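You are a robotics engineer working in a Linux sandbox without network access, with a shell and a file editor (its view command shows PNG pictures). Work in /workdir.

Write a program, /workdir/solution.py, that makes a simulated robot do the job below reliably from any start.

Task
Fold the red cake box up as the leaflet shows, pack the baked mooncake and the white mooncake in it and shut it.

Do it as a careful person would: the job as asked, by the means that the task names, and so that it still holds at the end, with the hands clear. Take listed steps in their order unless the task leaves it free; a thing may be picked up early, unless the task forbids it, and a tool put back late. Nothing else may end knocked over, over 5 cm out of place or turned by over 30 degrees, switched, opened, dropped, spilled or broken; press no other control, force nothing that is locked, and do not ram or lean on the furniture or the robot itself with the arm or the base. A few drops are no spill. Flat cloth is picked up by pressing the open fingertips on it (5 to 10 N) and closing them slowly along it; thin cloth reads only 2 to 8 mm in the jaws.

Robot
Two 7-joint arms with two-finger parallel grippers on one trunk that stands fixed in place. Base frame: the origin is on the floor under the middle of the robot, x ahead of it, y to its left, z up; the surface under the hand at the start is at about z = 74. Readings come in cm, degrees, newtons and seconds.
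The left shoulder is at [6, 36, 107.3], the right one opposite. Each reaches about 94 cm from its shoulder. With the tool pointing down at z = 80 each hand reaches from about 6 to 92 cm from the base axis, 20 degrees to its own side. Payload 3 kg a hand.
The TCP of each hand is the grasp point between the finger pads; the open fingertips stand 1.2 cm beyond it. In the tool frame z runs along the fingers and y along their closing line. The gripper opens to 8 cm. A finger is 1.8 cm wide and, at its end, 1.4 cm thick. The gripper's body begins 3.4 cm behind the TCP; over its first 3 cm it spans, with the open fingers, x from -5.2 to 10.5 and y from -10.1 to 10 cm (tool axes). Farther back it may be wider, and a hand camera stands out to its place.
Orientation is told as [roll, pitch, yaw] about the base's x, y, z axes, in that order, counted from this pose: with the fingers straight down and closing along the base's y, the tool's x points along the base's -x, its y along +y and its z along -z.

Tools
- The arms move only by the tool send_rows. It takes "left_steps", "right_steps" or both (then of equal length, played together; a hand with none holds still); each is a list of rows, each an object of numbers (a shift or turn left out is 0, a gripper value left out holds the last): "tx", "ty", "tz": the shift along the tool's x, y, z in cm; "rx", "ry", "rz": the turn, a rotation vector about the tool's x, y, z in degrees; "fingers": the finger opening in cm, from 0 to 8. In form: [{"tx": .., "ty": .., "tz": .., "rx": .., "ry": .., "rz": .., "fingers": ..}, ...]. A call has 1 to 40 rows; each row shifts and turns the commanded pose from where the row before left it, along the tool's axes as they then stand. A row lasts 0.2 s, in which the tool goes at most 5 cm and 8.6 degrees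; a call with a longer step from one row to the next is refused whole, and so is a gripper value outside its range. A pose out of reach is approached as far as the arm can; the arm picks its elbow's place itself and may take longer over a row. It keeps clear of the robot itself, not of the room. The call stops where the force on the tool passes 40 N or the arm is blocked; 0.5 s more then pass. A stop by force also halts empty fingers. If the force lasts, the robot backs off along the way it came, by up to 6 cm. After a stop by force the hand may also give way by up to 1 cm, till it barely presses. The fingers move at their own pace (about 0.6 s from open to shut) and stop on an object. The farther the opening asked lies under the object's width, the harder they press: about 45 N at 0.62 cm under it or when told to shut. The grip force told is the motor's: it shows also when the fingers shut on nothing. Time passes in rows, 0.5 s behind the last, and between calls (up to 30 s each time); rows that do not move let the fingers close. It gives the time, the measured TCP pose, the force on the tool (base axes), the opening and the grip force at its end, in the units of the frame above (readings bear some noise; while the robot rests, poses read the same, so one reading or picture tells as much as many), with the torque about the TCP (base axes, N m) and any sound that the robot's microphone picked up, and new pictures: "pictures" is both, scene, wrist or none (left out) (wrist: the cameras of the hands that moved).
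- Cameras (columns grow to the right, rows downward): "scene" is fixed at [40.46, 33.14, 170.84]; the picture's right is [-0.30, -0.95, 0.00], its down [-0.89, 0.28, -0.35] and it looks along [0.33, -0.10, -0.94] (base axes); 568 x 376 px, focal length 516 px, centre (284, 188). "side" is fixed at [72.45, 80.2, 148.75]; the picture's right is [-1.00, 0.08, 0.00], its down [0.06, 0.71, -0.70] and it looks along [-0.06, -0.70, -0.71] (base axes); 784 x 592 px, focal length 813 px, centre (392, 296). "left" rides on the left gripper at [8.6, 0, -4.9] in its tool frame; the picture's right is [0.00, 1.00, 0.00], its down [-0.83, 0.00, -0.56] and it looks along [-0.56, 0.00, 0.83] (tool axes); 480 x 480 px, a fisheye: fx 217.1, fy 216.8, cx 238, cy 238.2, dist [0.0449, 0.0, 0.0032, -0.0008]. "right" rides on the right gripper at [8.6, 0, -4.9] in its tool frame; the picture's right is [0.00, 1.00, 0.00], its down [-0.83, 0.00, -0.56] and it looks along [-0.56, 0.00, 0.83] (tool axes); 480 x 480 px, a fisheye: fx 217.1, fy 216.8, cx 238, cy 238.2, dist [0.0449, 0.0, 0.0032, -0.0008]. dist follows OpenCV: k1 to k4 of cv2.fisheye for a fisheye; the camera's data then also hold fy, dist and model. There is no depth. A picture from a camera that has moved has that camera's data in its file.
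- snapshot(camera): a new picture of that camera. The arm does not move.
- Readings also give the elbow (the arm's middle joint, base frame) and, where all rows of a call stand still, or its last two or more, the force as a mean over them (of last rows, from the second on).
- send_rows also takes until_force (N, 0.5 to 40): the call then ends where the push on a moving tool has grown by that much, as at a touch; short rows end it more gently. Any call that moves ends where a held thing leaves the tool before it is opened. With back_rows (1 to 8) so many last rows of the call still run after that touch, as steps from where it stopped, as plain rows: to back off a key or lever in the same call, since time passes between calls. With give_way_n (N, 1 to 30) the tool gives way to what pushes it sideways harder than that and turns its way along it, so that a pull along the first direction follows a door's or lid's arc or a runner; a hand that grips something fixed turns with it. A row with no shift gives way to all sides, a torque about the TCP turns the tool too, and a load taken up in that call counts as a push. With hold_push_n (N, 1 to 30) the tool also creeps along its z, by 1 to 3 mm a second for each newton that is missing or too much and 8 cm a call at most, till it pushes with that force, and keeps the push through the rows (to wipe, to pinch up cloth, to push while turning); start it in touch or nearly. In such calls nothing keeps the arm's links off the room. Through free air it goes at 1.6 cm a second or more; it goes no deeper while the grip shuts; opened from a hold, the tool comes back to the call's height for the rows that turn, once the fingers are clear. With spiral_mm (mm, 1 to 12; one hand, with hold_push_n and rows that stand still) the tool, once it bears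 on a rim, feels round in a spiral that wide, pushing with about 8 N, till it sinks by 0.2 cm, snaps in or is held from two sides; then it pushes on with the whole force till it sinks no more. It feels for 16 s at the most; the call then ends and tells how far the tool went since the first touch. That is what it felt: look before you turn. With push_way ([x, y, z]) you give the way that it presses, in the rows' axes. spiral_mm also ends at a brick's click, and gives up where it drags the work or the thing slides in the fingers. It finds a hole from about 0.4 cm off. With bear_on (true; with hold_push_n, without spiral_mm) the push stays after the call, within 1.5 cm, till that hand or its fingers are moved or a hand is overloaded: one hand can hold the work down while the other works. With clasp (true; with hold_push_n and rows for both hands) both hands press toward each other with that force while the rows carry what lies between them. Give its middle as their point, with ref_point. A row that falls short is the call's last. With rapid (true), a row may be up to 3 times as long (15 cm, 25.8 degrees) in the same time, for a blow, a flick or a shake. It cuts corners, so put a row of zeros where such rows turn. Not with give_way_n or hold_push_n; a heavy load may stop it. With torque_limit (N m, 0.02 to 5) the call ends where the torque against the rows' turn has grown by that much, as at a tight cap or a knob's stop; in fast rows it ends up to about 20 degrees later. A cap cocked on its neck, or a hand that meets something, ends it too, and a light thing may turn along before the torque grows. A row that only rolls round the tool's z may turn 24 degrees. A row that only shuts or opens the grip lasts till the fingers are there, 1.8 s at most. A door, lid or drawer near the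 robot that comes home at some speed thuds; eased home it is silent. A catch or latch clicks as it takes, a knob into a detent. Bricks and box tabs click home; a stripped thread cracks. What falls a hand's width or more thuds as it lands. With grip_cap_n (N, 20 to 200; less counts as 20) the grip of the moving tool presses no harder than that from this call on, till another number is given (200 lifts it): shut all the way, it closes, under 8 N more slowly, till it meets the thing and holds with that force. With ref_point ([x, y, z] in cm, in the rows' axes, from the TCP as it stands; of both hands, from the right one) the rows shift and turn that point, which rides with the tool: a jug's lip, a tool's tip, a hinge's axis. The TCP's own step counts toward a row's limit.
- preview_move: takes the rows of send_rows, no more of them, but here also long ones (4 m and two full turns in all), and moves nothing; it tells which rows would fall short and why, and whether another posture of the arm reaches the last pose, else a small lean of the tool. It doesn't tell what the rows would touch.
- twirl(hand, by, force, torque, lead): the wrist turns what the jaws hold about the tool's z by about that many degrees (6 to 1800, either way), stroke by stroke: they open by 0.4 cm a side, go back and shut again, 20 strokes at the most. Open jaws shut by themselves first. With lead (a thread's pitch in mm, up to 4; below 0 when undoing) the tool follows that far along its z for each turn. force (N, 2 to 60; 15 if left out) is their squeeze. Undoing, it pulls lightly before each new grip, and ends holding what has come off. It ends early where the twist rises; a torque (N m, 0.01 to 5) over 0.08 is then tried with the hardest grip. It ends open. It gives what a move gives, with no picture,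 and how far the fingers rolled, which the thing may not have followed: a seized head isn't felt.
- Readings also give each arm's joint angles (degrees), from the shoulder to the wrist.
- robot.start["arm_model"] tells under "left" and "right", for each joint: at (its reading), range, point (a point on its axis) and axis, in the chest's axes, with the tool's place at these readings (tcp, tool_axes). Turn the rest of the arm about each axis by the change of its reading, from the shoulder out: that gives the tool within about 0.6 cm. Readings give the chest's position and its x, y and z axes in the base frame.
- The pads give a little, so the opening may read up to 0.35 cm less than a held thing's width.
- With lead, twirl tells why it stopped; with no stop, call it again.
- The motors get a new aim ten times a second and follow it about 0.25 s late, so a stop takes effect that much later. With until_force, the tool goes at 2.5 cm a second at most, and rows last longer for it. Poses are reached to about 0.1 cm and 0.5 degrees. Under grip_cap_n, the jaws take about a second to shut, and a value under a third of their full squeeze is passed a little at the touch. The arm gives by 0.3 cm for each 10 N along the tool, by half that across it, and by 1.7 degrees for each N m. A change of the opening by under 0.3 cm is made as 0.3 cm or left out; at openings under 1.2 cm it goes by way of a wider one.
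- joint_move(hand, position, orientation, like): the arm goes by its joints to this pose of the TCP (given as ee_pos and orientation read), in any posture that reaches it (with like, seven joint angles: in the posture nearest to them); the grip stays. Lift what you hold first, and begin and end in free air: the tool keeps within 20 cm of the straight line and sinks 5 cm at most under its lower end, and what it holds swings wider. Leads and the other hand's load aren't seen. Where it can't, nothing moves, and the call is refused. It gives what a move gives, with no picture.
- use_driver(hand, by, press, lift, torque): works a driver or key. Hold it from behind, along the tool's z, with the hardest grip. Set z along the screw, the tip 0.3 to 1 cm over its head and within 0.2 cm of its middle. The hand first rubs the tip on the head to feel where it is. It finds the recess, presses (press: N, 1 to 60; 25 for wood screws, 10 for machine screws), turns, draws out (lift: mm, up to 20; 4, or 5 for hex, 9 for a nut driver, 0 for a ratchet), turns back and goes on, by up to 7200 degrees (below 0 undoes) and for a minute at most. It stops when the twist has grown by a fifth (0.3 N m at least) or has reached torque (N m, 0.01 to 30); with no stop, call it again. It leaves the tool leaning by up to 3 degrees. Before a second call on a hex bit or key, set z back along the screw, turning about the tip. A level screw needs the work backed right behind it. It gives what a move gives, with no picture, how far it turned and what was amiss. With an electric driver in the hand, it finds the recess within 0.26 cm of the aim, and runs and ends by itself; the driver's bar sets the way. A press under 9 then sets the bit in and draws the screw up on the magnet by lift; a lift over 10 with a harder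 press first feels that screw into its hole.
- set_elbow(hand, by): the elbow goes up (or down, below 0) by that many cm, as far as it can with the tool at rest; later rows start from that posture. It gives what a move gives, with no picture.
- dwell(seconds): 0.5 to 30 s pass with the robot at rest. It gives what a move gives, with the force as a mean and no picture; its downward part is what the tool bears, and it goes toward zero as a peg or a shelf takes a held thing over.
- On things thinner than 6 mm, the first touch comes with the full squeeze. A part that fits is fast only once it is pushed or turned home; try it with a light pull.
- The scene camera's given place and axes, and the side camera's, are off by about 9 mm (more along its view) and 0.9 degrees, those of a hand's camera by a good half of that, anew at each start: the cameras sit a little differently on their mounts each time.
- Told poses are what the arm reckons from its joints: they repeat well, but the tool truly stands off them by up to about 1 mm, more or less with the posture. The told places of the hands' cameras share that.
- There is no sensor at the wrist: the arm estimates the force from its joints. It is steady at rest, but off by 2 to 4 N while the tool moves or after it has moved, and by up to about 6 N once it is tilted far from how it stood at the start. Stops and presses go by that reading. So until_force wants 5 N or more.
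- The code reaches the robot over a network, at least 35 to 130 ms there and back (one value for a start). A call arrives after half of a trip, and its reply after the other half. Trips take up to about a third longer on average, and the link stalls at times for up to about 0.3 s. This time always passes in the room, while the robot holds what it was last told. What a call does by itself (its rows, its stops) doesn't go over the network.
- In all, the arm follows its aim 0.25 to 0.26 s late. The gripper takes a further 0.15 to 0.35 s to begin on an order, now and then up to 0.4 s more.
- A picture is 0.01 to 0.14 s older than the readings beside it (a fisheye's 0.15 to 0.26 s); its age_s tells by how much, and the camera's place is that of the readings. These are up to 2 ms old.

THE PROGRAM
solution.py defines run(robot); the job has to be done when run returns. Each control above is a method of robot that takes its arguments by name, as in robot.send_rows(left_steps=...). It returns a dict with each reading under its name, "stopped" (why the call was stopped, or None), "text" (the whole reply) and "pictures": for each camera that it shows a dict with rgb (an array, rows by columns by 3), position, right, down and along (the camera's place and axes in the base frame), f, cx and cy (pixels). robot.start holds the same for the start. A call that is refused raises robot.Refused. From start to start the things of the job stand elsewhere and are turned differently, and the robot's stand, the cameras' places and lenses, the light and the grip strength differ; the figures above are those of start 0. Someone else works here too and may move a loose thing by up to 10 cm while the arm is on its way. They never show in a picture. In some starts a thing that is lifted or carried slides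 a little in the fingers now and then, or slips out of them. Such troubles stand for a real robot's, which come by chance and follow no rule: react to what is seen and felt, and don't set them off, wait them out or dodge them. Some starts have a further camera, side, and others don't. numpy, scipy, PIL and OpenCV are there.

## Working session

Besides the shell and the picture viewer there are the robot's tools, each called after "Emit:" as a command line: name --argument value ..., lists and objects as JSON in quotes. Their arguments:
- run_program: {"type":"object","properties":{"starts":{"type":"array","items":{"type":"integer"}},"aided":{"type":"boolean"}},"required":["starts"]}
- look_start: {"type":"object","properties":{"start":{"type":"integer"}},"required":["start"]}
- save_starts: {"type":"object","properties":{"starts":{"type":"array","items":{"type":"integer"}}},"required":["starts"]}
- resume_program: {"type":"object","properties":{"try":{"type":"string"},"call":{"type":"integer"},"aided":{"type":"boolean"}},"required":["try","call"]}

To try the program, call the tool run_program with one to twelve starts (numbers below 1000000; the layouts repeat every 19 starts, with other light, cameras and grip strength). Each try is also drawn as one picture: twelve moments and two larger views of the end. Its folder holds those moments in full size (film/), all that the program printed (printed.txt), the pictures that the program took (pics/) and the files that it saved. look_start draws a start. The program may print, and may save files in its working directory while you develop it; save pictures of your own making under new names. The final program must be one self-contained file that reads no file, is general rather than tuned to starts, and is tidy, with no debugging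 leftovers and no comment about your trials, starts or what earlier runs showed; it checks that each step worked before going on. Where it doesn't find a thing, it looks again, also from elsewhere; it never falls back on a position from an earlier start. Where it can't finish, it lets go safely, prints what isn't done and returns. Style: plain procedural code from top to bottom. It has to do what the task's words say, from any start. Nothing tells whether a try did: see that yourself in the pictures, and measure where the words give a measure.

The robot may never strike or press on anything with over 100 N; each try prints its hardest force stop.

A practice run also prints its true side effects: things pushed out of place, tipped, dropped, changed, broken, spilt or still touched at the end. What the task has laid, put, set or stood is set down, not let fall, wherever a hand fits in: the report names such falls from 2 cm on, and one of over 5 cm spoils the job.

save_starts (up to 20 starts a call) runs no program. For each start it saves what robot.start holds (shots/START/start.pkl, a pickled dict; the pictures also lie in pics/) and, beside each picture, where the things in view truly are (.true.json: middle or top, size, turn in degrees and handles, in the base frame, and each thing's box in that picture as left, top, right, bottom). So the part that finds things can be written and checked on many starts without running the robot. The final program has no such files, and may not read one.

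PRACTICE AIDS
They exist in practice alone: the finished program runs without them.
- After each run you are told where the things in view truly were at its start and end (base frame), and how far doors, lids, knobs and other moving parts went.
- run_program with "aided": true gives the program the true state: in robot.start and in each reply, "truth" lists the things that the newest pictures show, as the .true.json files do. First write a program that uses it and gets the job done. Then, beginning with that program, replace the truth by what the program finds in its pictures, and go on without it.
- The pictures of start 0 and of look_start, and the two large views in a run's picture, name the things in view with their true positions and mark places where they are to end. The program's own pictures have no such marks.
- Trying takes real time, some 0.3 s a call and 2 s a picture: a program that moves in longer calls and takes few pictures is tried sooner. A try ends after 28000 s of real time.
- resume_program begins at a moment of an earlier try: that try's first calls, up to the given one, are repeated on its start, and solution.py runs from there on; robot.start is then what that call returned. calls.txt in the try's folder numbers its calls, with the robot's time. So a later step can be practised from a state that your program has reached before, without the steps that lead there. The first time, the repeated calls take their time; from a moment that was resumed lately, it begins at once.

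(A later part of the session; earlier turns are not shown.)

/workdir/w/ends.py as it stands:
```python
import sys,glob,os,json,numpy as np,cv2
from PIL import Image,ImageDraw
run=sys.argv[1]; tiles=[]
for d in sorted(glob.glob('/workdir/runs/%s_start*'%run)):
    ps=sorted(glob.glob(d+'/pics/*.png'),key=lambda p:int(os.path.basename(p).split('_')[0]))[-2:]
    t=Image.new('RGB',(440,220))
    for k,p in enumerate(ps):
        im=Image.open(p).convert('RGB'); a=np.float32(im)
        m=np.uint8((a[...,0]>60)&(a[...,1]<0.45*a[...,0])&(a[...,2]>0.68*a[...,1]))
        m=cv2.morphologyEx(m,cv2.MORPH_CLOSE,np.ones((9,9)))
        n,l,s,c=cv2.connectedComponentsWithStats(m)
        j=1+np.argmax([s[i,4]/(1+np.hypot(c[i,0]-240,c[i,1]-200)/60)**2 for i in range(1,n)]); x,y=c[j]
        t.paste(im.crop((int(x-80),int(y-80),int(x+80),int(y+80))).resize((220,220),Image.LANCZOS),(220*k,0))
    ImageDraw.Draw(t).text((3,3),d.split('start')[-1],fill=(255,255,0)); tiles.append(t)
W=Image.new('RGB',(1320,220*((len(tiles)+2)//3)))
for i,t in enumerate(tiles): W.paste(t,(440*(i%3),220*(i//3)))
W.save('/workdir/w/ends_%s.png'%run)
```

Emit:
run_program --starts '[3002,3003,3004,3005,3006,3007,3008,3009,3010,3011,3012,3013]' --aided false

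```text
start 3002: the program ran to its end; ended at 987 s after 427 calls; force stops 0; side effects: none; picture: runs/069_start3002/film.png
truly, at the start (base frame, cm): red cake box middle [63.1, 10.4, 74.1], turned 142.0 degrees; baked mooncake middle [89.4, 37.1, 76.1], turned 36.0 degrees; red cake box inside top [63.0, 10.3, 74.3], turned 142.0 degrees; white mooncake middle [80.7, 34.6, 76.1], turned 36.0 degrees; red cake box left back ear middle [66.3, -3.5, 74.1], turned to 0.0 degrees (shut 90.0, open 0.0); red cake box left lid wing middle [60.0, -9.9, 74.1], turned to 0.0 degrees (shut 90.0, open 0.0); red cake box back wall middle [57.6, 3.2, 74.1], turned to -0.0 degrees (shut 90.0, open 0.0); red cake box lid middle [52.3, -3.5, 74.1], turned to -0.0 degrees (shut 90.0, open 0.0); red cake box left side middle [71.9, 3.6, 74.1], turned to 0.0 degrees (shut 90.0, open 0.0); red cake box lid flap middle [47.3, -9.9, 74.1], turned to 0.0 degrees (shut 90.0, open 0.0); cake box leaflet middle [88.8, -0.7, 87.3], turned -134.0 degrees; red cake box right lid wing middle [44.2, 2.4, 74.1], turned to 0.0 degrees (shut 90.0, open 0.0); red cake box right back ear middle [48.9, 10.1, 74.1], turned to 0.0 degrees (shut 90.0, open 0.0); red cake box right front ear middle [60.1, 24.5, 74.1], turned to -0.0 degrees (shut 90.0, open 0.0); red cake box left front ear middle [77.5, 10.9, 74.1], turned to -0.0 degrees (shut 90.0, open 0.0); red cake box front wall middle [68.7, 17.6, 74.1], turned to -0.0 degrees (shut 90.0, open 0.0)
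truly, at the end (base frame, cm): red cake box middle [54.3, 19.8, 74.1], turned 21.0 degrees; baked mooncake middle [50.9, 18.9, 75.6], turned 59.0 degrees; red cake box inside top [54.3, 19.9, 74.3], turned 21.0 degrees; white mooncake middle [57.9, 21.5, 75.6], turned 59.0 degrees
truly, parts that move: red cake box left back ear turns from 90 (shut) to 0 (open) degrees: 0 at the start, -17.3 to 171.8 on the way, 89.5 at the end; red cake box left lid wing turns from 90 (shut) to 0 (open) degrees: 0 at the start, 0 to 172 on the way, 91.2 at the end; red cake box back wall turns from 90 (shut) to 0 (open) degrees: -0 at the start, -0 to 90.6 on the way, 89 at the end; red cake box lid turns from 90 (shut) to 0 (open) degrees: -0 at the start, -1.5 to 92 on the way, 92 at the end; red cake box left side turns from 90 (shut) to 0 (open) degrees: 0 at the start, 0 to 142.8 on the way, 89.3 at the end; red cake box lid flap turns from 90 (shut) to 0 (open) degrees: 0 at the start, 0 to 105.8 on the way, 88 at the end; red cake box right lid wing turns from 90 (shut) to 0 (open) degrees: 0 at the start, 0 to 172 on the way, 96.6 at the end; red cake box right back ear turns from 90 (shut) to 0 (open) degrees: 0 at the start, -19.8 to 172 on the way, 90.3 at the end
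The box is folded, packed and shut.

start 3003: the program ran to its end; ended at 939 s after 412 calls; force stops 0; side effects: none; picture: runs/069_start3003/film.png
truly, at the start (base frame, cm): red cake box middle [54.7, -5.1, 74.1], turned 52.0 degrees; baked mooncake middle [89.3, -16.1, 76.1], turned -21.0 degrees; red cake box inside top [54.6, -5.0, 74.3], turned 52.0 degrees; white mooncake middle [82.5, -10.1, 76.1], turned -21.0 degrees; red cake box right back ear middle [54.4, 9.2, 74.1], turned to 0.0 degrees (shut 90.0, open 0.0); red cake box right lid wing middle [46.7, 13.8, 74.1], turned to 0.0 degrees (shut 90.0, open 0.0); red cake box right side middle [61.5, 3.6, 74.1], turned to 0.0 degrees (shut 90.0, open 0.0); red cake box back wall middle [47.6, 0.5, 74.1], turned to -0.0 degrees (shut 90.0, open 0.0); red cake box lid middle [40.8, 5.7, 74.1], turned to -0.0 degrees (shut 90.0, open 0.0); cake box leaflet middle [70.7, -37.2, 87.3], turned 175.0 degrees; red cake box left front ear middle [55.3, -19.5, 74.1], turned to -0.0 degrees (shut 90.0, open 0.0); red cake box right front ear middle [68.8, -2.0, 74.1], turned to -0.0 degrees (shut 90.0, open 0.0); red cake box lid flap middle [34.4, 10.7, 74.1], turned to 0.0 degrees (shut 90.0, open 0.0); red cake box left side middle [47.9, -13.8, 74.1], turned to -0.0 degrees (shut 90.0, open 0.0); red cake box left back ear middle [40.8, -8.3, 74.1], turned to 0.0 degrees (shut 90.0, open 0.0); red cake box front wall middle [61.9, -10.7, 74.1], turned to -0.0 degrees (shut 90.0, open 0.0)
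truly, at the end (base frame, cm): red cake box middle [53.1, 0.4, 74.1], turned 1.0 degrees; baked mooncake middle [49.5, 0.4, 75.6], turned -41.0 degrees; red cake box inside top [53.1, 0.6, 74.3], turned 1.0 degrees; white mooncake middle [57.1, 0.8, 75.6], turned -39.0 degrees; cake box leaflet middle [70.7, -37.2, 87.3], turned 175.0 degrees
truly, parts that move: red cake box right back ear turns from 90 (shut) to 0 (open) degrees: 0 at the start, -17.4 to 172 on the way, 89.4 at the end; red cake box right lid wing turns from 90 (shut) to 0 (open) degrees: 0 at the start, 0 to 172 on the way, 95.5 at the end; red cake box right side turns from 90 (shut) to 0 (open) degrees: 0 at the start, 0 to 142.8 on the way, 89.3 at the end; red cake box back wall turns from 90 (shut) to 0 (open) degrees: -0 at the start, -0 to 90.6 on the way, 87.2 at the end; red cake box lid turns from 90 (shut) to 0 (open) degrees: -0 at the start, -1.4 to 90.9 on the way, 90.4 at the end; red cake box left front ear turns from 90 (shut) to 0 (open) degrees: -0 at the start, -27.6 to 155 on the way, 89.6 at the end; red cake box right front ear turns from 90 (shut) to 0 (open) degrees: -0 at the start, -17.4 to 154 on the way, 89.6 at the end; red cake box lid flap turns from 90 (shut) to 0 (open) degrees: 0 at the start, 0 to 110.3 on the way, 88.8 at the end
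The box is folded, packed and shut.

start 3004: the program ran to its end; ended at 1003 s after 448 calls; force stops 0; side effects: none; picture: runs/069_start3004/film.png
truly, at the start (base frame, cm): red cake box middle [63.2, -2.5, 74.1], turned 62.0 degrees; baked mooncake middle [88.7, 8.4, 76.1], turned 104.0 degrees; red cake box inside top [63.1, -2.4, 74.3], turned 62.0 degrees; white mooncake middle [87.9, -0.5, 76.1], turned 104.0 degrees; cake box leaflet middle [55.3, -30.1, 87.3], turned 179.0 degrees; red cake box right lid wing middle [52.0, 14.6, 74.1], turned to 0.0 degrees (shut 90.0, open 0.0); red cake box right back ear middle [60.3, 11.5, 74.1], turned to 0.0 degrees (shut 90.0, open 0.0); red cake box lid middle [47.6, 5.7, 74.1], turned to -0.0 degrees (shut 90.0, open 0.0); red cake box lid flap middle [40.4, 9.4, 74.1], turned to 0.0 degrees (shut 90.0, open 0.0); red cake box back wall middle [55.2, 1.7, 74.1], turned to -0.0 degrees (shut 90.0, open 0.0); red cake box right side middle [68.3, 7.3, 74.1], turned to 0.0 degrees (shut 90.0, open 0.0); red cake box left front ear middle [66.3, -16.6, 74.1], turned to -0.0 degrees (shut 90.0, open 0.0); red cake box left side middle [58.1, -12.3, 74.1], turned to 0.0 degrees (shut 90.0, open 0.0); red cake box left lid wing middle [42.7, -3.1, 74.1], turned to 0.0 degrees (shut 90.0, open 0.0); red cake box left back ear middle [50.1, -8.1, 74.1], turned to 0.0 degrees (shut 90.0, open 0.0); red cake box wall top middle [73.7, -8.0, 74.1], turned to -0.0 degrees (shut 90.0, open 0.0)
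truly, at the end (base frame, cm): red cake box middle [52.6, 5.3, 74.1], turned 0.0 degrees; baked mooncake middle [49.0, 5.6, 75.6], turned 125.0 degrees; red cake box inside top [52.6, 5.5, 74.3], turned 0.0 degrees; white mooncake middle [56.4, 5.4, 75.6], turned 137.0 degrees; cake box leaflet middle [55.3, -30.1, 87.3], turned 179.0 degrees; red cake box left back ear middle [46.7, 11.6, 76.5], turned to 89.4 degrees (shut 90.0, open 0.0); red cake box back wall middle [52.6, 12.1, 76.6], turned to 87.5 degrees (shut 90.0, open 0.0)
truly, parts that move: red cake box right lid wing turns from 90 (shut) to 0 (open) degrees: 0 at the start, 0 to 172 on the way, 95.1 at the end; red cake box right back ear turns from 90 (shut) to 0 (open) degrees: 0 at the start, -16.7 to 171.3 on the way, 89.5 at the end; red cake box lid turns from 90 (shut) to 0 (open) degrees: -0 at the start, -1.4 to 93.8 on the way, 93.8 at the end; red cake box lid flap turns from 90 (shut) to 0 (open) degrees: 0 at the start, 0 to 107.1 on the way, 85.9 at the end; red cake box back wall turns from 90 (shut) to 0 (open) degrees: -0 at the start, -0 to 90.5 on the way, 87.5 at the end; red cake box right side turns from 90 (shut) to 0 (open) degrees: 0 at the start, 0 to 142.6 on the way, 90.8 at the end; red cake box left front ear turns from 90 (shut) to 0 (open) degrees: -0 at the start, -24.9 to 155.6 on the way, 89.6 at the end; red cake box left side turns from 90 (shut) to 0 (open) degrees: 0 at the start, 0 to 145.8 on the way, 90.1 at the end
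The box is folded, packed and shut.

start 3005: the program ran to its end; ended at 1010 s after 424 calls; force stops 0; side effects: none; picture: runs/069_start3005/film.png
truly, at the start (base frame, cm): red cake box middle [59.9, 14.1, 74.1], turned 117.0 degrees; baked mooncake middle [85.0, 38.8, 76.1], turned 113.0 degrees; red cake box inside top [59.7, 14.0, 74.3], turned 117.0 degrees; white mooncake middle [85.5, 29.8, 76.1], turned 113.0 degrees; red cake box left lid wing middle [48.3, -2.9, 74.1], turned to 0.0 degrees (shut 90.0, open 0.0); red cake box lid middle [44.1, 6.2, 74.1], turned to -0.0 degrees (shut 90.0, open 0.0); red cake box left back ear middle [56.8, 0.2, 74.1], turned to 0.0 degrees (shut 90.0, open 0.0); red cake box back wall middle [51.8, 10.0, 74.1], turned to -0.0 degrees (shut 90.0, open 0.0); red cake box lid flap middle [36.9, 2.6, 74.1], turned to 0.0 degrees (shut 90.0, open 0.0); red cake box left side middle [64.8, 4.2, 74.1], turned to 0.0 degrees (shut 90.0, open 0.0); red cake box right lid wing middle [39.4, 15.0, 74.1], turned to 0.0 degrees (shut 90.0, open 0.0); red cake box right back ear middle [46.9, 19.9, 74.1], turned to 0.0 degrees (shut 90.0, open 0.0); red cake box right side middle [54.9, 24.0, 74.1], turned to 0.0 degrees (shut 90.0, open 0.0); red cake box left front ear middle [73.1, 8.3, 74.1], turned to -0.0 degrees (shut 90.0, open 0.0); red cake box front wall middle [68.0, 18.2, 74.1], turned to -0.0 degrees (shut 90.0, open 0.0); red cake box right front ear middle [63.2, 28.1, 74.1], turned to -0.0 degrees (shut 90.0, open 0.0)
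truly, at the end (base frame, cm): red cake box middle [54.2, 20.0, 74.1], turned 20.0 degrees; baked mooncake middle [50.9, 19.0, 75.6], turned 131.0 degrees; red cake box inside top [54.1, 20.2, 74.3], turned 20.0 degrees; white mooncake middle [57.8, 21.6, 75.6], turned 137.0 degrees
truly, parts that move: red cake box left lid wing turns from 90 (shut) to 0 (open) degrees: 0 at the start, 0 to 172 on the way, 92.2 at the end; red cake box lid turns from 90 (shut) to 0 (open) degrees: -0 at the start, -1.3 to 92 on the way, 92 at the end; red cake box left back ear turns from 90 (shut) to 0 (open) degrees: 0 at the start, -15.1 to 172 on the way, 89.5 at the end; red cake box back wall turns from 90 (shut) to 0 (open) degrees: -0 at the start, -0 to 90.5 on the way, 89.1 at the end; red cake box lid flap turns from 90 (shut) to 0 (open) degrees: 0 at the start, 0 to 107 on the way, 88 at the end; red cake box left side turns from 90 (shut) to 0 (open) degrees: 0 at the start, 0 to 142.1 on the way, 89.3 at the end; red cake box right lid wing turns from 90 (shut) to 0 (open) degrees: 0 at the start, 0 to 172 on the way, 96.5 at the end; red cake box right back ear turns from 90 (shut) to 0 (open) degrees: 0 at the start, -21.4 to 172 on the way, 89.5 at the end
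The box is folded, packed and shut.

start 3006: the program ran to its end; ended at 1035 s after 457 calls; force stops 0; side effects: none; picture: runs/069_start3006/film.png
truly, at the start (base frame, cm): red cake box middle [59.8, -20.6, 74.1], turned 71.0 degrees; baked mooncake middle [86.9, -19.0, 76.1], turned 99.0 degrees; red cake box inside top [59.7, -20.5, 74.3], turned 71.0 degrees; white mooncake middle [85.2, -27.8, 76.1], turned 99.0 degrees; red cake box right back ear middle [54.8, -7.2, 74.1], turned to 0.0 degrees (shut 90.0, open 0.0); red cake box right lid wing middle [46.1, -5.4, 74.1], turned to 0.0 degrees (shut 90.0, open 0.0); red cake box right side middle [63.4, -10.1, 74.1], turned to 0.0 degrees (shut 90.0, open 0.0); red cake box left lid wing middle [39.6, -24.3, 74.1], turned to 0.0 degrees (shut 90.0, open 0.0); cake box leaflet middle [57.9, -48.3, 87.3], turned -174.0 degrees; red cake box left back ear middle [47.7, -28.2, 74.1], turned to 0.0 degrees (shut 90.0, open 0.0); red cake box back wall middle [51.2, -17.7, 74.1], turned to -0.0 degrees (shut 90.0, open 0.0); red cake box lid middle [43.1, -14.9, 74.1], turned to -0.0 degrees (shut 90.0, open 0.0); red cake box left side middle [56.3, -31.1, 74.1], turned to 0.0 degrees (shut 90.0, open 0.0); red cake box right front ear middle [72.1, -13.1, 74.1], turned to -0.0 degrees (shut 90.0, open 0.0); red cake box lid flap middle [35.5, -12.3, 74.1], turned to 0.0 degrees (shut 90.0, open 0.0); red cake box front wall middle [68.4, -23.5, 74.1], turned to -0.0 degrees (shut 90.0, open 0.0)
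truly, at the end (base frame, cm): red cake box middle [52.8, -9.5, 74.1], turned 0.0 degrees; baked mooncake middle [49.2, -9.5, 75.6], turned 88.0 degrees; red cake box inside top [52.8, -9.4, 74.3], turned 0.0 degrees; white mooncake middle [57.0, -9.4, 75.6], turned 94.0 degrees; cake box leaflet middle [57.9, -48.3, 87.3], turned -174.0 degrees; red cake box wall top middle [52.9, -15.9, 79.0], turned to 81.2 degrees (shut 90.0, open 0.0); red cake box left front ear middle [47.1, -15.9, 76.6], turned to 89.6 degrees (shut 90.0, open 0.0)
truly, parts that move: red cake box right back ear turns from 90 (shut) to 0 (open) degrees: 0 at the start, -18.1 to 172 on the way, 89.4 at the end; red cake box right lid wing turns from 90 (shut) to 0 (open) degrees: 0 at the start, 0 to 172 on the way, 97.2 at the end; red cake box right side turns from 90 (shut) to 0 (open) degrees: 0 at the start, 0 to 143.1 on the way, 89.5 at the end; red cake box left lid wing turns from 90 (shut) to 0 (open) degrees: 0 at the start, 0 to 172 on the way, 91.5 at the end; red cake box left back ear turns from 90 (shut) to 0 (open) degrees: 0 at the start, -24 to 172 on the way, 89.4 at the end; red cake box back wall turns from 90 (shut) to 0 (open) degrees: -0 at the start, -0 to 90.6 on the way, 87.4 at the end; red cake box lid turns from 90 (shut) to 0 (open) degrees: -0 at the start, -1.4 to 92.4 on the way, 92.4 at the end; red cake box left side turns from 90 (shut) to 0 (open) degrees: 0 at the start, 0 to 145.5 on the way, 90 at the end
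The box is folded, packed and shut.

start 3007: the program ran to its end; ended at 949 s after 414 calls; force stops 0; side effects: none; picture: runs/069_start3007/film.png
truly, at the start (base frame, cm): red cake box middle [53.9, -1.3, 74.1], turned 69.0 degrees; baked mooncake middle [89.2, -12.8, 76.1], turned -70.0 degrees; red cake box inside top [53.7, -1.3, 74.3], turned 69.0 degrees; white mooncake middle [89.2, -3.8, 76.1], turned -70.0 degrees; cake box leaflet middle [65.9, -42.1, 87.3], turned 178.0 degrees; red cake box left front ear middle [58.5, -15.0, 74.1], turned to -0.0 degrees (shut 90.0, open 0.0); red cake box right side middle [57.9, 9.0, 74.1], turned to 0.0 degrees (shut 90.0, open 0.0); red cake box right back ear middle [49.5, 12.3, 74.1], turned to 0.0 degrees (shut 90.0, open 0.0); red cake box left side middle [49.9, -11.6, 74.1], turned to -0.0 degrees (shut 90.0, open 0.0); red cake box right front ear middle [66.5, 5.6, 74.1], turned to -0.0 degrees (shut 90.0, open 0.0); red cake box right lid wing middle [40.8, 14.5, 74.1], turned to 0.0 degrees (shut 90.0, open 0.0); red cake box left back ear middle [41.5, -8.3, 74.1], turned to 0.0 degrees (shut 90.0, open 0.0); red cake box back wall middle [45.4, 2.0, 74.1], turned to -0.0 degrees (shut 90.0, open 0.0); red cake box front wall middle [62.3, -4.6, 74.1], turned to -0.0 degrees (shut 90.0, open 0.0); red cake box wall top middle [64.9, -5.6, 74.1], turned to -0.0 degrees (shut 90.0, open 0.0); red cake box inner wall middle [67.4, -6.6, 74.1], turned to -0.0 degrees (shut 90.0, open 0.0)
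truly, at the end (base frame, cm): red cake box middle [52.7, 0.3, 74.1], turned -1.0 degrees; baked mooncake middle [49.3, 0.6, 75.6], turned -81.0 degrees; red cake box inside top [52.7, 0.5, 74.3], turned -1.0 degrees; white mooncake middle [56.2, 0.5, 75.6], turned -104.0 degrees; cake box leaflet middle [65.9, -42.1, 87.3], turned 178.0 degrees
truly, parts that move: red cake box left front ear turns from 90 (shut) to 0 (open) degrees: -0 at the start, -24.1 to 154.6 on the way, 89.6 at the end; red cake box right side turns from 90 (shut) to 0 (open) degrees: 0 at the start, 0 to 143 on the way, 90.4 at the end; red cake box right back ear turns from 90 (shut) to 0 (open) degrees: 0 at the start, -17.7 to 172 on the way, 89.4 at the end; red cake box left side turns from 90 (shut) to 0 (open) degrees: -0 at the start, -0 to 145.5 on the way, 89.6 at the end; red cake box right front ear turns from 90 (shut) to 0 (open) degrees: -0 at the start, -17.8 to 153.9 on the way, 89.6 at the end; red cake box right lid wing turns from 90 (shut) to 0 (open) degrees: 0 at the start, 0 to 172 on the way, 95.4 at the end; red cake box left back ear turns from 90 (shut) to 0 (open) degrees: 0 at the start, -24.1 to 172 on the way, 89.4 at the end; red cake box back wall turns from 90 (shut) to 0 (open) degrees: -0 at the start, -0 to 90.5 on the way, 87.4 at the end
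The box is folded, packed and shut.

start 3008: the simulator could not run this start; take another

start 3009: the program ran to its end; ended at 998 s after 437 calls; force stops 0; side effects: none; picture: runs/069_start3009/film.png
truly, at the start (base frame, cm): red cake box middle [52.7, 6.2, 74.1], turned 80.0 degrees; baked mooncake middle [88.5, -6.2, 76.1], turned -31.0 degrees; red cake box inside top [52.5, 6.2, 74.3], turned 80.0 degrees; white mooncake middle [82.8, 0.8, 76.1], turned -31.0 degrees; cake box leaflet middle [57.8, -31.5, 87.3], turned -177.0 degrees; red cake box right side middle [54.7, 17.1, 74.1], turned to -0.0 degrees (shut 90.0, open 0.0); red cake box right front ear middle [63.8, 15.4, 74.1], turned to -0.0 degrees (shut 90.0, open 0.0); red cake box right back ear middle [45.8, 18.7, 74.1], turned to 0.0 degrees (shut 90.0, open 0.0); red cake box left side middle [50.7, -4.7, 74.1], turned to -0.0 degrees (shut 90.0, open 0.0); red cake box left front ear middle [59.8, -6.3, 74.1], turned to -0.0 degrees (shut 90.0, open 0.0); red cake box front wall middle [61.6, 4.6, 74.1], turned to -0.0 degrees (shut 90.0, open 0.0); red cake box left back ear middle [41.8, -3.0, 74.1], turned to 0.0 degrees (shut 90.0, open 0.0); red cake box wall top middle [64.3, 4.1, 74.1], turned to -0.0 degrees (shut 90.0, open 0.0); red cake box back wall middle [43.7, 7.9, 74.1], turned to -0.0 degrees (shut 90.0, open 0.0); red cake box right lid wing middle [36.9, 19.3, 74.1], turned to 0.0 degrees (shut 90.0, open 0.0); red cake box inner wall middle [66.9, 3.6, 74.1], turned to 0.0 degrees (shut 90.0, open 0.0)
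truly, at the end (base frame, cm): red cake box middle [52.8, 5.7, 74.1], turned 0.0 degrees; baked mooncake middle [49.1, 5.9, 75.6], turned -43.0 degrees; red cake box inside top [52.8, 5.9, 74.3], turned 0.0 degrees; white mooncake middle [56.4, 6.0, 75.6], turned -10.0 degrees; cake box leaflet middle [57.8, -31.5, 87.3], turned -177.0 degrees; red cake box left back ear middle [46.9, 12.1, 76.5], turned to 89.4 degrees (shut 90.0, open 0.0)
truly, parts that move: red cake box right side turns from 90 (shut) to 0 (open) degrees: -0 at the start, -0 to 142.6 on the way, 90.5 at the end; red cake box right front ear turns from 90 (shut) to 0 (open) degrees: -0 at the start, -16.9 to 154.1 on the way, 89.6 at the end; red cake box right back ear turns from 90 (shut) to 0 (open) degrees: 0 at the start, -16.9 to 171.8 on the way, 89.4 at the end; red cake box left side turns from 90 (shut) to 0 (open) degrees: -0 at the start, -0 to 146 on the way, 90.6 at the end; red cake box left front ear turns from 90 (shut) to 0 (open) degrees: -0 at the start, -25.7 to 155.5 on the way, 89.6 at the end; red cake box front wall turns from 90 (shut) to 0 (open) degrees: -0 at the start, -0 to 91.3 on the way, 89.4 at the end; red cake box left back ear turns from 90 (shut) to 0 (open) degrees: 0 at the start, -25.6 to 172 on the way, 89.4 at the end; red cake box wall top turns from 90 (shut) to 0 (open) degrees: -0 at the start, -0 to 98.2 on the way, 84.8 at the end
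The box is folded, packed and shut.

start 3010: the program ran to its end; ended at 964 s after 416 calls; force stops 0; side effects: none; picture: runs/069_start3010/film.png
truly, at the start (base frame, cm): red cake box middle [54.8, -1.6, 74.1], turned 118.0 degrees; baked mooncake middle [89.1, 4.6, 76.1], turned 85.0 degrees; red cake box inside top [54.7, -1.6, 74.3], turned 118.0 degrees; white mooncake middle [85.3, -3.6, 76.1], turned 85.0 degrees; cake box leaflet middle [57.5, -33.3, 87.3], turned -166.0 degrees; red cake box left lid wing middle [43.7, -18.8, 74.1], turned to 0.0 degrees (shut 90.0, open 0.0); red cake box left back ear middle [52.1, -15.6, 74.1], turned to 0.0 degrees (shut 90.0, open 0.0); red cake box lid middle [39.3, -9.9, 74.1], turned to -0.0 degrees (shut 90.0, open 0.0); red cake box left side middle [60.0, -11.3, 74.1], turned to 0.0 degrees (shut 90.0, open 0.0); red cake box back wall middle [46.8, -5.9, 74.1], turned to -0.0 degrees (shut 90.0, open 0.0); red cake box lid flap middle [32.1, -13.7, 74.1], turned to 0.0 degrees (shut 90.0, open 0.0); red cake box right front ear middle [57.8, 12.5, 74.1], turned to -0.0 degrees (shut 90.0, open 0.0); red cake box right side middle [49.6, 8.2, 74.1], turned to 0.0 degrees (shut 90.0, open 0.0); red cake box right lid wing middle [34.3, -1.2, 74.1], turned to 0.0 degrees (shut 90.0, open 0.0); red cake box left front ear middle [68.2, -7.0, 74.1], turned to -0.0 degrees (shut 90.0, open 0.0); red cake box inner wall middle [67.6, 5.3, 74.1], turned to 0.0 degrees (shut 90.0, open 0.0)
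truly, at the end (base frame, cm): red cake box middle [53.0, 0.5, 74.1], turned 0.0 degrees; baked mooncake middle [49.3, 0.5, 75.6], turned 105.0 degrees; red cake box inside top [53.0, 0.6, 74.3], turned 0.0 degrees; white mooncake middle [56.6, 0.6, 75.6], turned 67.0 degrees; cake box leaflet middle [57.5, -33.3, 87.3], turned -166.0 degrees
truly, parts that move: red cake box left lid wing turns from 90 (shut) to 0 (open) degrees: 0 at the start, 0 to 172 on the way, 94.5 at the end; red cake box left back ear turns from 90 (shut) to 0 (open) degrees: 0 at the start, -23.2 to 172 on the way, 89.5 at the end; red cake box lid turns from 90 (shut) to 0 (open) degrees: -0 at the start, -1.3 to 92 on the way, 92 at the end; red cake box left side turns from 90 (shut) to 0 (open) degrees: 0 at the start, 0 to 145.2 on the way, 89.3 at the end; red cake box back wall turns from 90 (shut) to 0 (open) degrees: -0 at the start, -0 to 90.5 on the way, 89.3 at the end; red cake box lid flap turns from 90 (shut) to 0 (open) degrees: 0 at the start, 0 to 109.1 on the way, 88.1 at the end; red cake box right front ear turns from 90 (shut) to 0 (open) degrees: -0 at the start, -18.2 to 155.2 on the way, 89.6 at the end; red cake box right side turns from 90 (shut) to 0 (open) degrees: 0 at the start, 0 to 143.1 on the way, 90.6 at the end
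The box is folded, packed and shut.

start 3011: the program ran to its end; ended at 944 s after 416 calls; force stops 0; side effects: none; picture: runs/069_start3011/film.png
truly, at the start (base frame, cm): red cake box middle [60.4, 0.0, 74.1], turned 105.0 degrees; baked mooncake middle [86.7, -4.7, 76.1], turned 81.0 degrees; red cake box inside top [60.2, -0.1, 74.3], turned 105.0 degrees; white mooncake middle [82.3, -12.6, 76.1], turned 81.0 degrees; red cake box right side middle [57.5, 10.7, 74.1], turned to 0.0 degrees (shut 90.0, open 0.0); red cake box right back ear middle [48.8, 8.3, 74.1], turned to 0.0 degrees (shut 90.0, open 0.0); cake box leaflet middle [61.2, -39.7, 87.3], turned -174.0 degrees; red cake box right front ear middle [66.5, 13.0, 74.1], turned to -0.0 degrees (shut 90.0, open 0.0); red cake box right lid wing middle [40.5, 5.0, 74.1], turned to 0.0 degrees (shut 90.0, open 0.0); red cake box left lid wing middle [45.7, -14.3, 74.1], turned to 0.0 degrees (shut 90.0, open 0.0); red cake box left back ear middle [54.6, -13.0, 74.1], turned to 0.0 degrees (shut 90.0, open 0.0); red cake box back wall middle [51.6, -2.4, 74.1], turned to -0.0 degrees (shut 90.0, open 0.0); red cake box front wall middle [69.2, 2.3, 74.1], turned to -0.0 degrees (shut 90.0, open 0.0); red cake box left side middle [63.3, -10.7, 74.1], turned to 0.0 degrees (shut 90.0, open 0.0); red cake box lid middle [43.4, -4.6, 74.1], turned to -0.0 degrees (shut 90.0, open 0.0); red cake box wall top middle [71.8, 3.0, 74.1], turned to -0.0 degrees (shut 90.0, open 0.0)
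truly, at the end (base frame, cm): red cake box middle [52.6, 0.4, 74.1], turned 0.0 degrees; baked mooncake middle [49.3, 0.5, 75.6], turned 57.0 degrees; red cake box inside top [52.6, 0.5, 74.3], turned 0.0 degrees; white mooncake middle [56.4, 0.3, 75.6], turned 64.0 degrees; cake box leaflet middle [61.2, -39.7, 87.3], turned -174.0 degrees
truly, parts that move: red cake box right side turns from 90 (shut) to 0 (open) degrees: 0 at the start, 0 to 143.9 on the way, 90.6 at the end; red cake box right back ear turns from 90 (shut) to 0 (open) degrees: 0 at the start, -20.2 to 172 on the way, 89.4 at the end; red cake box right front ear turns from 90 (shut) to 0 (open) degrees: -0 at the start, -20.2 to 155.6 on the way, 89.6 at the end; red cake box right lid wing turns from 90 (shut) to 0 (open) degrees: 0 at the start, 0 to 172 on the way, 97.1 at the end; red cake box left lid wing turns from 90 (shut) to 0 (open) degrees: 0 at the start, 0 to 172 on the way, 91.7 at the end; red cake box left back ear turns from 90 (shut) to 0 (open) degrees: 0 at the start, -23.4 to 172 on the way, 89.4 at the end; red cake box back wall turns from 90 (shut) to 0 (open) degrees: -0 at the start, -0 to 90.5 on the way, 87.4 at the end; red cake box front wall turns from 90 (shut) to 0 (open) degrees: -0 at the start, -0 to 91.3 on the way, 89.4 at the end
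The box is folded, packed and shut.

start 3012: the program ran to its end; ended at 987 s after 426 calls; force stops 0; side effects: none; picture: runs/069_start3012/film.png
truly, at the start (base frame, cm): red cake box middle [56.8, 13.7, 74.1], turned 107.0 degrees; baked mooncake middle [76.7, 36.6, 76.1], turned -84.0 degrees; red cake box inside top [56.6, 13.6, 74.3], turned 107.0 degrees; white mooncake middle [78.8, 45.3, 76.1], turned -84.0 degrees; cake box leaflet middle [77.0, -7.7, 87.3], turned -134.0 degrees; red cake box left side middle [60.0, 3.1, 74.1], turned to 0.0 degrees (shut 90.0, open 0.0); red cake box left front ear middle [68.9, 5.8, 74.1], turned to -0.0 degrees (shut 90.0, open 0.0); red cake box left back ear middle [51.4, 0.5, 74.1], turned to 0.0 degrees (shut 90.0, open 0.0); red cake box right back ear middle [44.9, 21.6, 74.1], turned to 0.0 degrees (shut 90.0, open 0.0); red cake box right lid wing middle [36.7, 18.0, 74.1], turned to 0.0 degrees (shut 90.0, open 0.0); red cake box right side middle [53.6, 24.3, 74.1], turned to 0.0 degrees (shut 90.0, open 0.0); red cake box front wall middle [65.5, 16.3, 74.1], turned to -0.0 degrees (shut 90.0, open 0.0); red cake box back wall middle [48.1, 11.0, 74.1], turned to -0.0 degrees (shut 90.0, open 0.0); red cake box left lid wing middle [42.6, -1.1, 74.1], turned to 0.0 degrees (shut 90.0, open 0.0); red cake box wall top middle [68.1, 17.1, 74.1], turned to -0.0 degrees (shut 90.0, open 0.0); red cake box inner wall middle [70.7, 17.9, 74.1], turned to -0.0 degrees (shut 90.0, open 0.0)
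truly, at the end (base frame, cm): red cake box middle [53.9, 19.8, 74.1], turned 20.0 degrees; baked mooncake middle [50.9, 18.6, 75.6], turned -65.0 degrees; red cake box inside top [53.9, 19.9, 74.3], turned 20.0 degrees; white mooncake middle [57.6, 21.1, 75.6], turned -72.0 degrees; red cake box back wall middle [51.7, 26.1, 76.6], turned to 89.4 degrees (shut 90.0, open 0.0)
truly, parts that move: red cake box left side turns from 90 (shut) to 0 (open) degrees: 0 at the start, 0 to 142.6 on the way, 89.3 at the end; red cake box left front ear turns from 90 (shut) to 0 (open) degrees: -0 at the start, -16.6 to 151.4 on the way, 89.6 at the end; red cake box left back ear turns from 90 (shut) to 0 (open) degrees: 0 at the start, -16.6 to 172 on the way, 89.5 at the end; red cake box right back ear turns from 90 (shut) to 0 (open) degrees: 0 at the start, -19.7 to 171.3 on the way, 89.6 at the end; red cake box right lid wing turns from 90 (shut) to 0 (open) degrees: 0 at the start, 0 to 172 on the way, 98.5 at the end; red cake box right side turns from 90 (shut) to 0 (open) degrees: 0 at the start, 0 to 143.7 on the way, 90.9 at the end; red cake box front wall turns from 90 (shut) to 0 (open) degrees: -0 at the start, -0.7 to 91.3 on the way, 89.5 at the end; red cake box back wall turns from 90 (shut) to 0 (open) degrees: -0 at the start, -0 to 90.5 on the way, 89.4 at the end
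The box is folded, packed and shut.

start 3013: the program ran to its end; ended at 943 s after 419 calls; force stops 0; side effects: none; picture: runs/069_start3013/film.png
truly, at the start (base frame, cm): red cake box middle [55.9, -6.9, 74.1], turned 107.0 degrees; baked mooncake middle [82.2, 5.3, 76.1], turned 122.0 degrees; red cake box inside top [55.8, -6.9, 74.3], turned 107.0 degrees; white mooncake middle [84.1, -3.5, 76.1], turned 122.0 degrees; cake box leaflet middle [67.4, -36.9, 87.3], turned -167.0 degrees; red cake box right front ear middle [61.4, 6.5, 74.1], turned to -0.0 degrees (shut 90.0, open 0.0); red cake box left side middle [59.2, -17.4, 74.1], turned to 0.0 degrees (shut 90.0, open 0.0); red cake box left back ear middle [50.6, -20.1, 74.1], turned to 0.0 degrees (shut 90.0, open 0.0); red cake box right side middle [52.6, 3.7, 74.1], turned to 0.0 degrees (shut 90.0, open 0.0); red cake box left front ear middle [68.1, -14.6, 74.1], turned to -0.0 degrees (shut 90.0, open 0.0); red cake box left lid wing middle [41.8, -21.8, 74.1], turned to 0.0 degrees (shut 90.0, open 0.0); red cake box back wall middle [47.3, -9.6, 74.1], turned to -0.0 degrees (shut 90.0, open 0.0); red cake box right back ear middle [44.0, 1.0, 74.1], turned to 0.0 degrees (shut 90.0, open 0.0); red cake box wall top middle [67.2, -3.3, 74.1], turned to -0.0 degrees (shut 90.0, open 0.0); red cake box front wall middle [64.6, -4.1, 74.1], turned to -0.0 degrees (shut 90.0, open 0.0); red cake box inner wall middle [69.8, -2.5, 74.1], turned to -0.0 degrees (shut 90.0, open 0.0)
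truly, at the end (base frame, cm): red cake box middle [52.8, 0.6, 74.1], turned 0.0 degrees; baked mooncake middle [49.4, 0.9, 75.6], turned 143.0 degrees; red cake box inside top [52.8, 0.8, 74.3], turned 0.0 degrees; white mooncake middle [56.6, 0.9, 75.6], turned 103.0 degrees; cake box leaflet middle [67.4, -36.9, 87.3], turned -167.0 degrees
truly, parts that move: red cake box right front ear turns from 90 (shut) to 0 (open) degrees: -0 at the start, -16.6 to 156.5 on the way, 89.6 at the end; red cake box left side turns from 90 (shut) to 0 (open) degrees: 0 at the start, 0 to 146.3 on the way, 89.2 at the end; red cake box left back ear turns from 90 (shut) to 0 (open) degrees: 0 at the start, -26.2 to 172 on the way, 89.5 at the end; red cake box right side turns from 90 (shut) to 0 (open) degrees: 0 at the start, 0 to 142.5 on the way, 90.7 at the end; red cake box left front ear turns from 90 (shut) to 0 (open) degrees: -0 at the start, -26.2 to 155.8 on the way, 89.6 at the end; red cake box left lid wing turns from 90 (shut) to 0 (open) degrees: 0 at the start, 0 to 172 on the way, 91.4 at the end; red cake box back wall turns from 90 (shut) to 0 (open) degrees: -0 at the start, -0 to 90.5 on the way, 89.2 at the end; red cake box right back ear turns from 90 (shut) to 0 (open) degrees: 0 at the start, -16.5 to 170.3 on the way, 89.5 at the end
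The box is folded, packed and shut.
```

```bash
cd /workdir; ls runs/069_start3008 2>&1 | head -5; sed -i "s|^    ps=sorted|    if not glob.glob(d+'/pics/*.png') or not os.path.exists(d+'/film.png'): continue\n    ps=sorted|" w/ends.py; python w/ends.py 069
```

```text
ls: cannot access 'runs/069_start3008': No such file or directory
```

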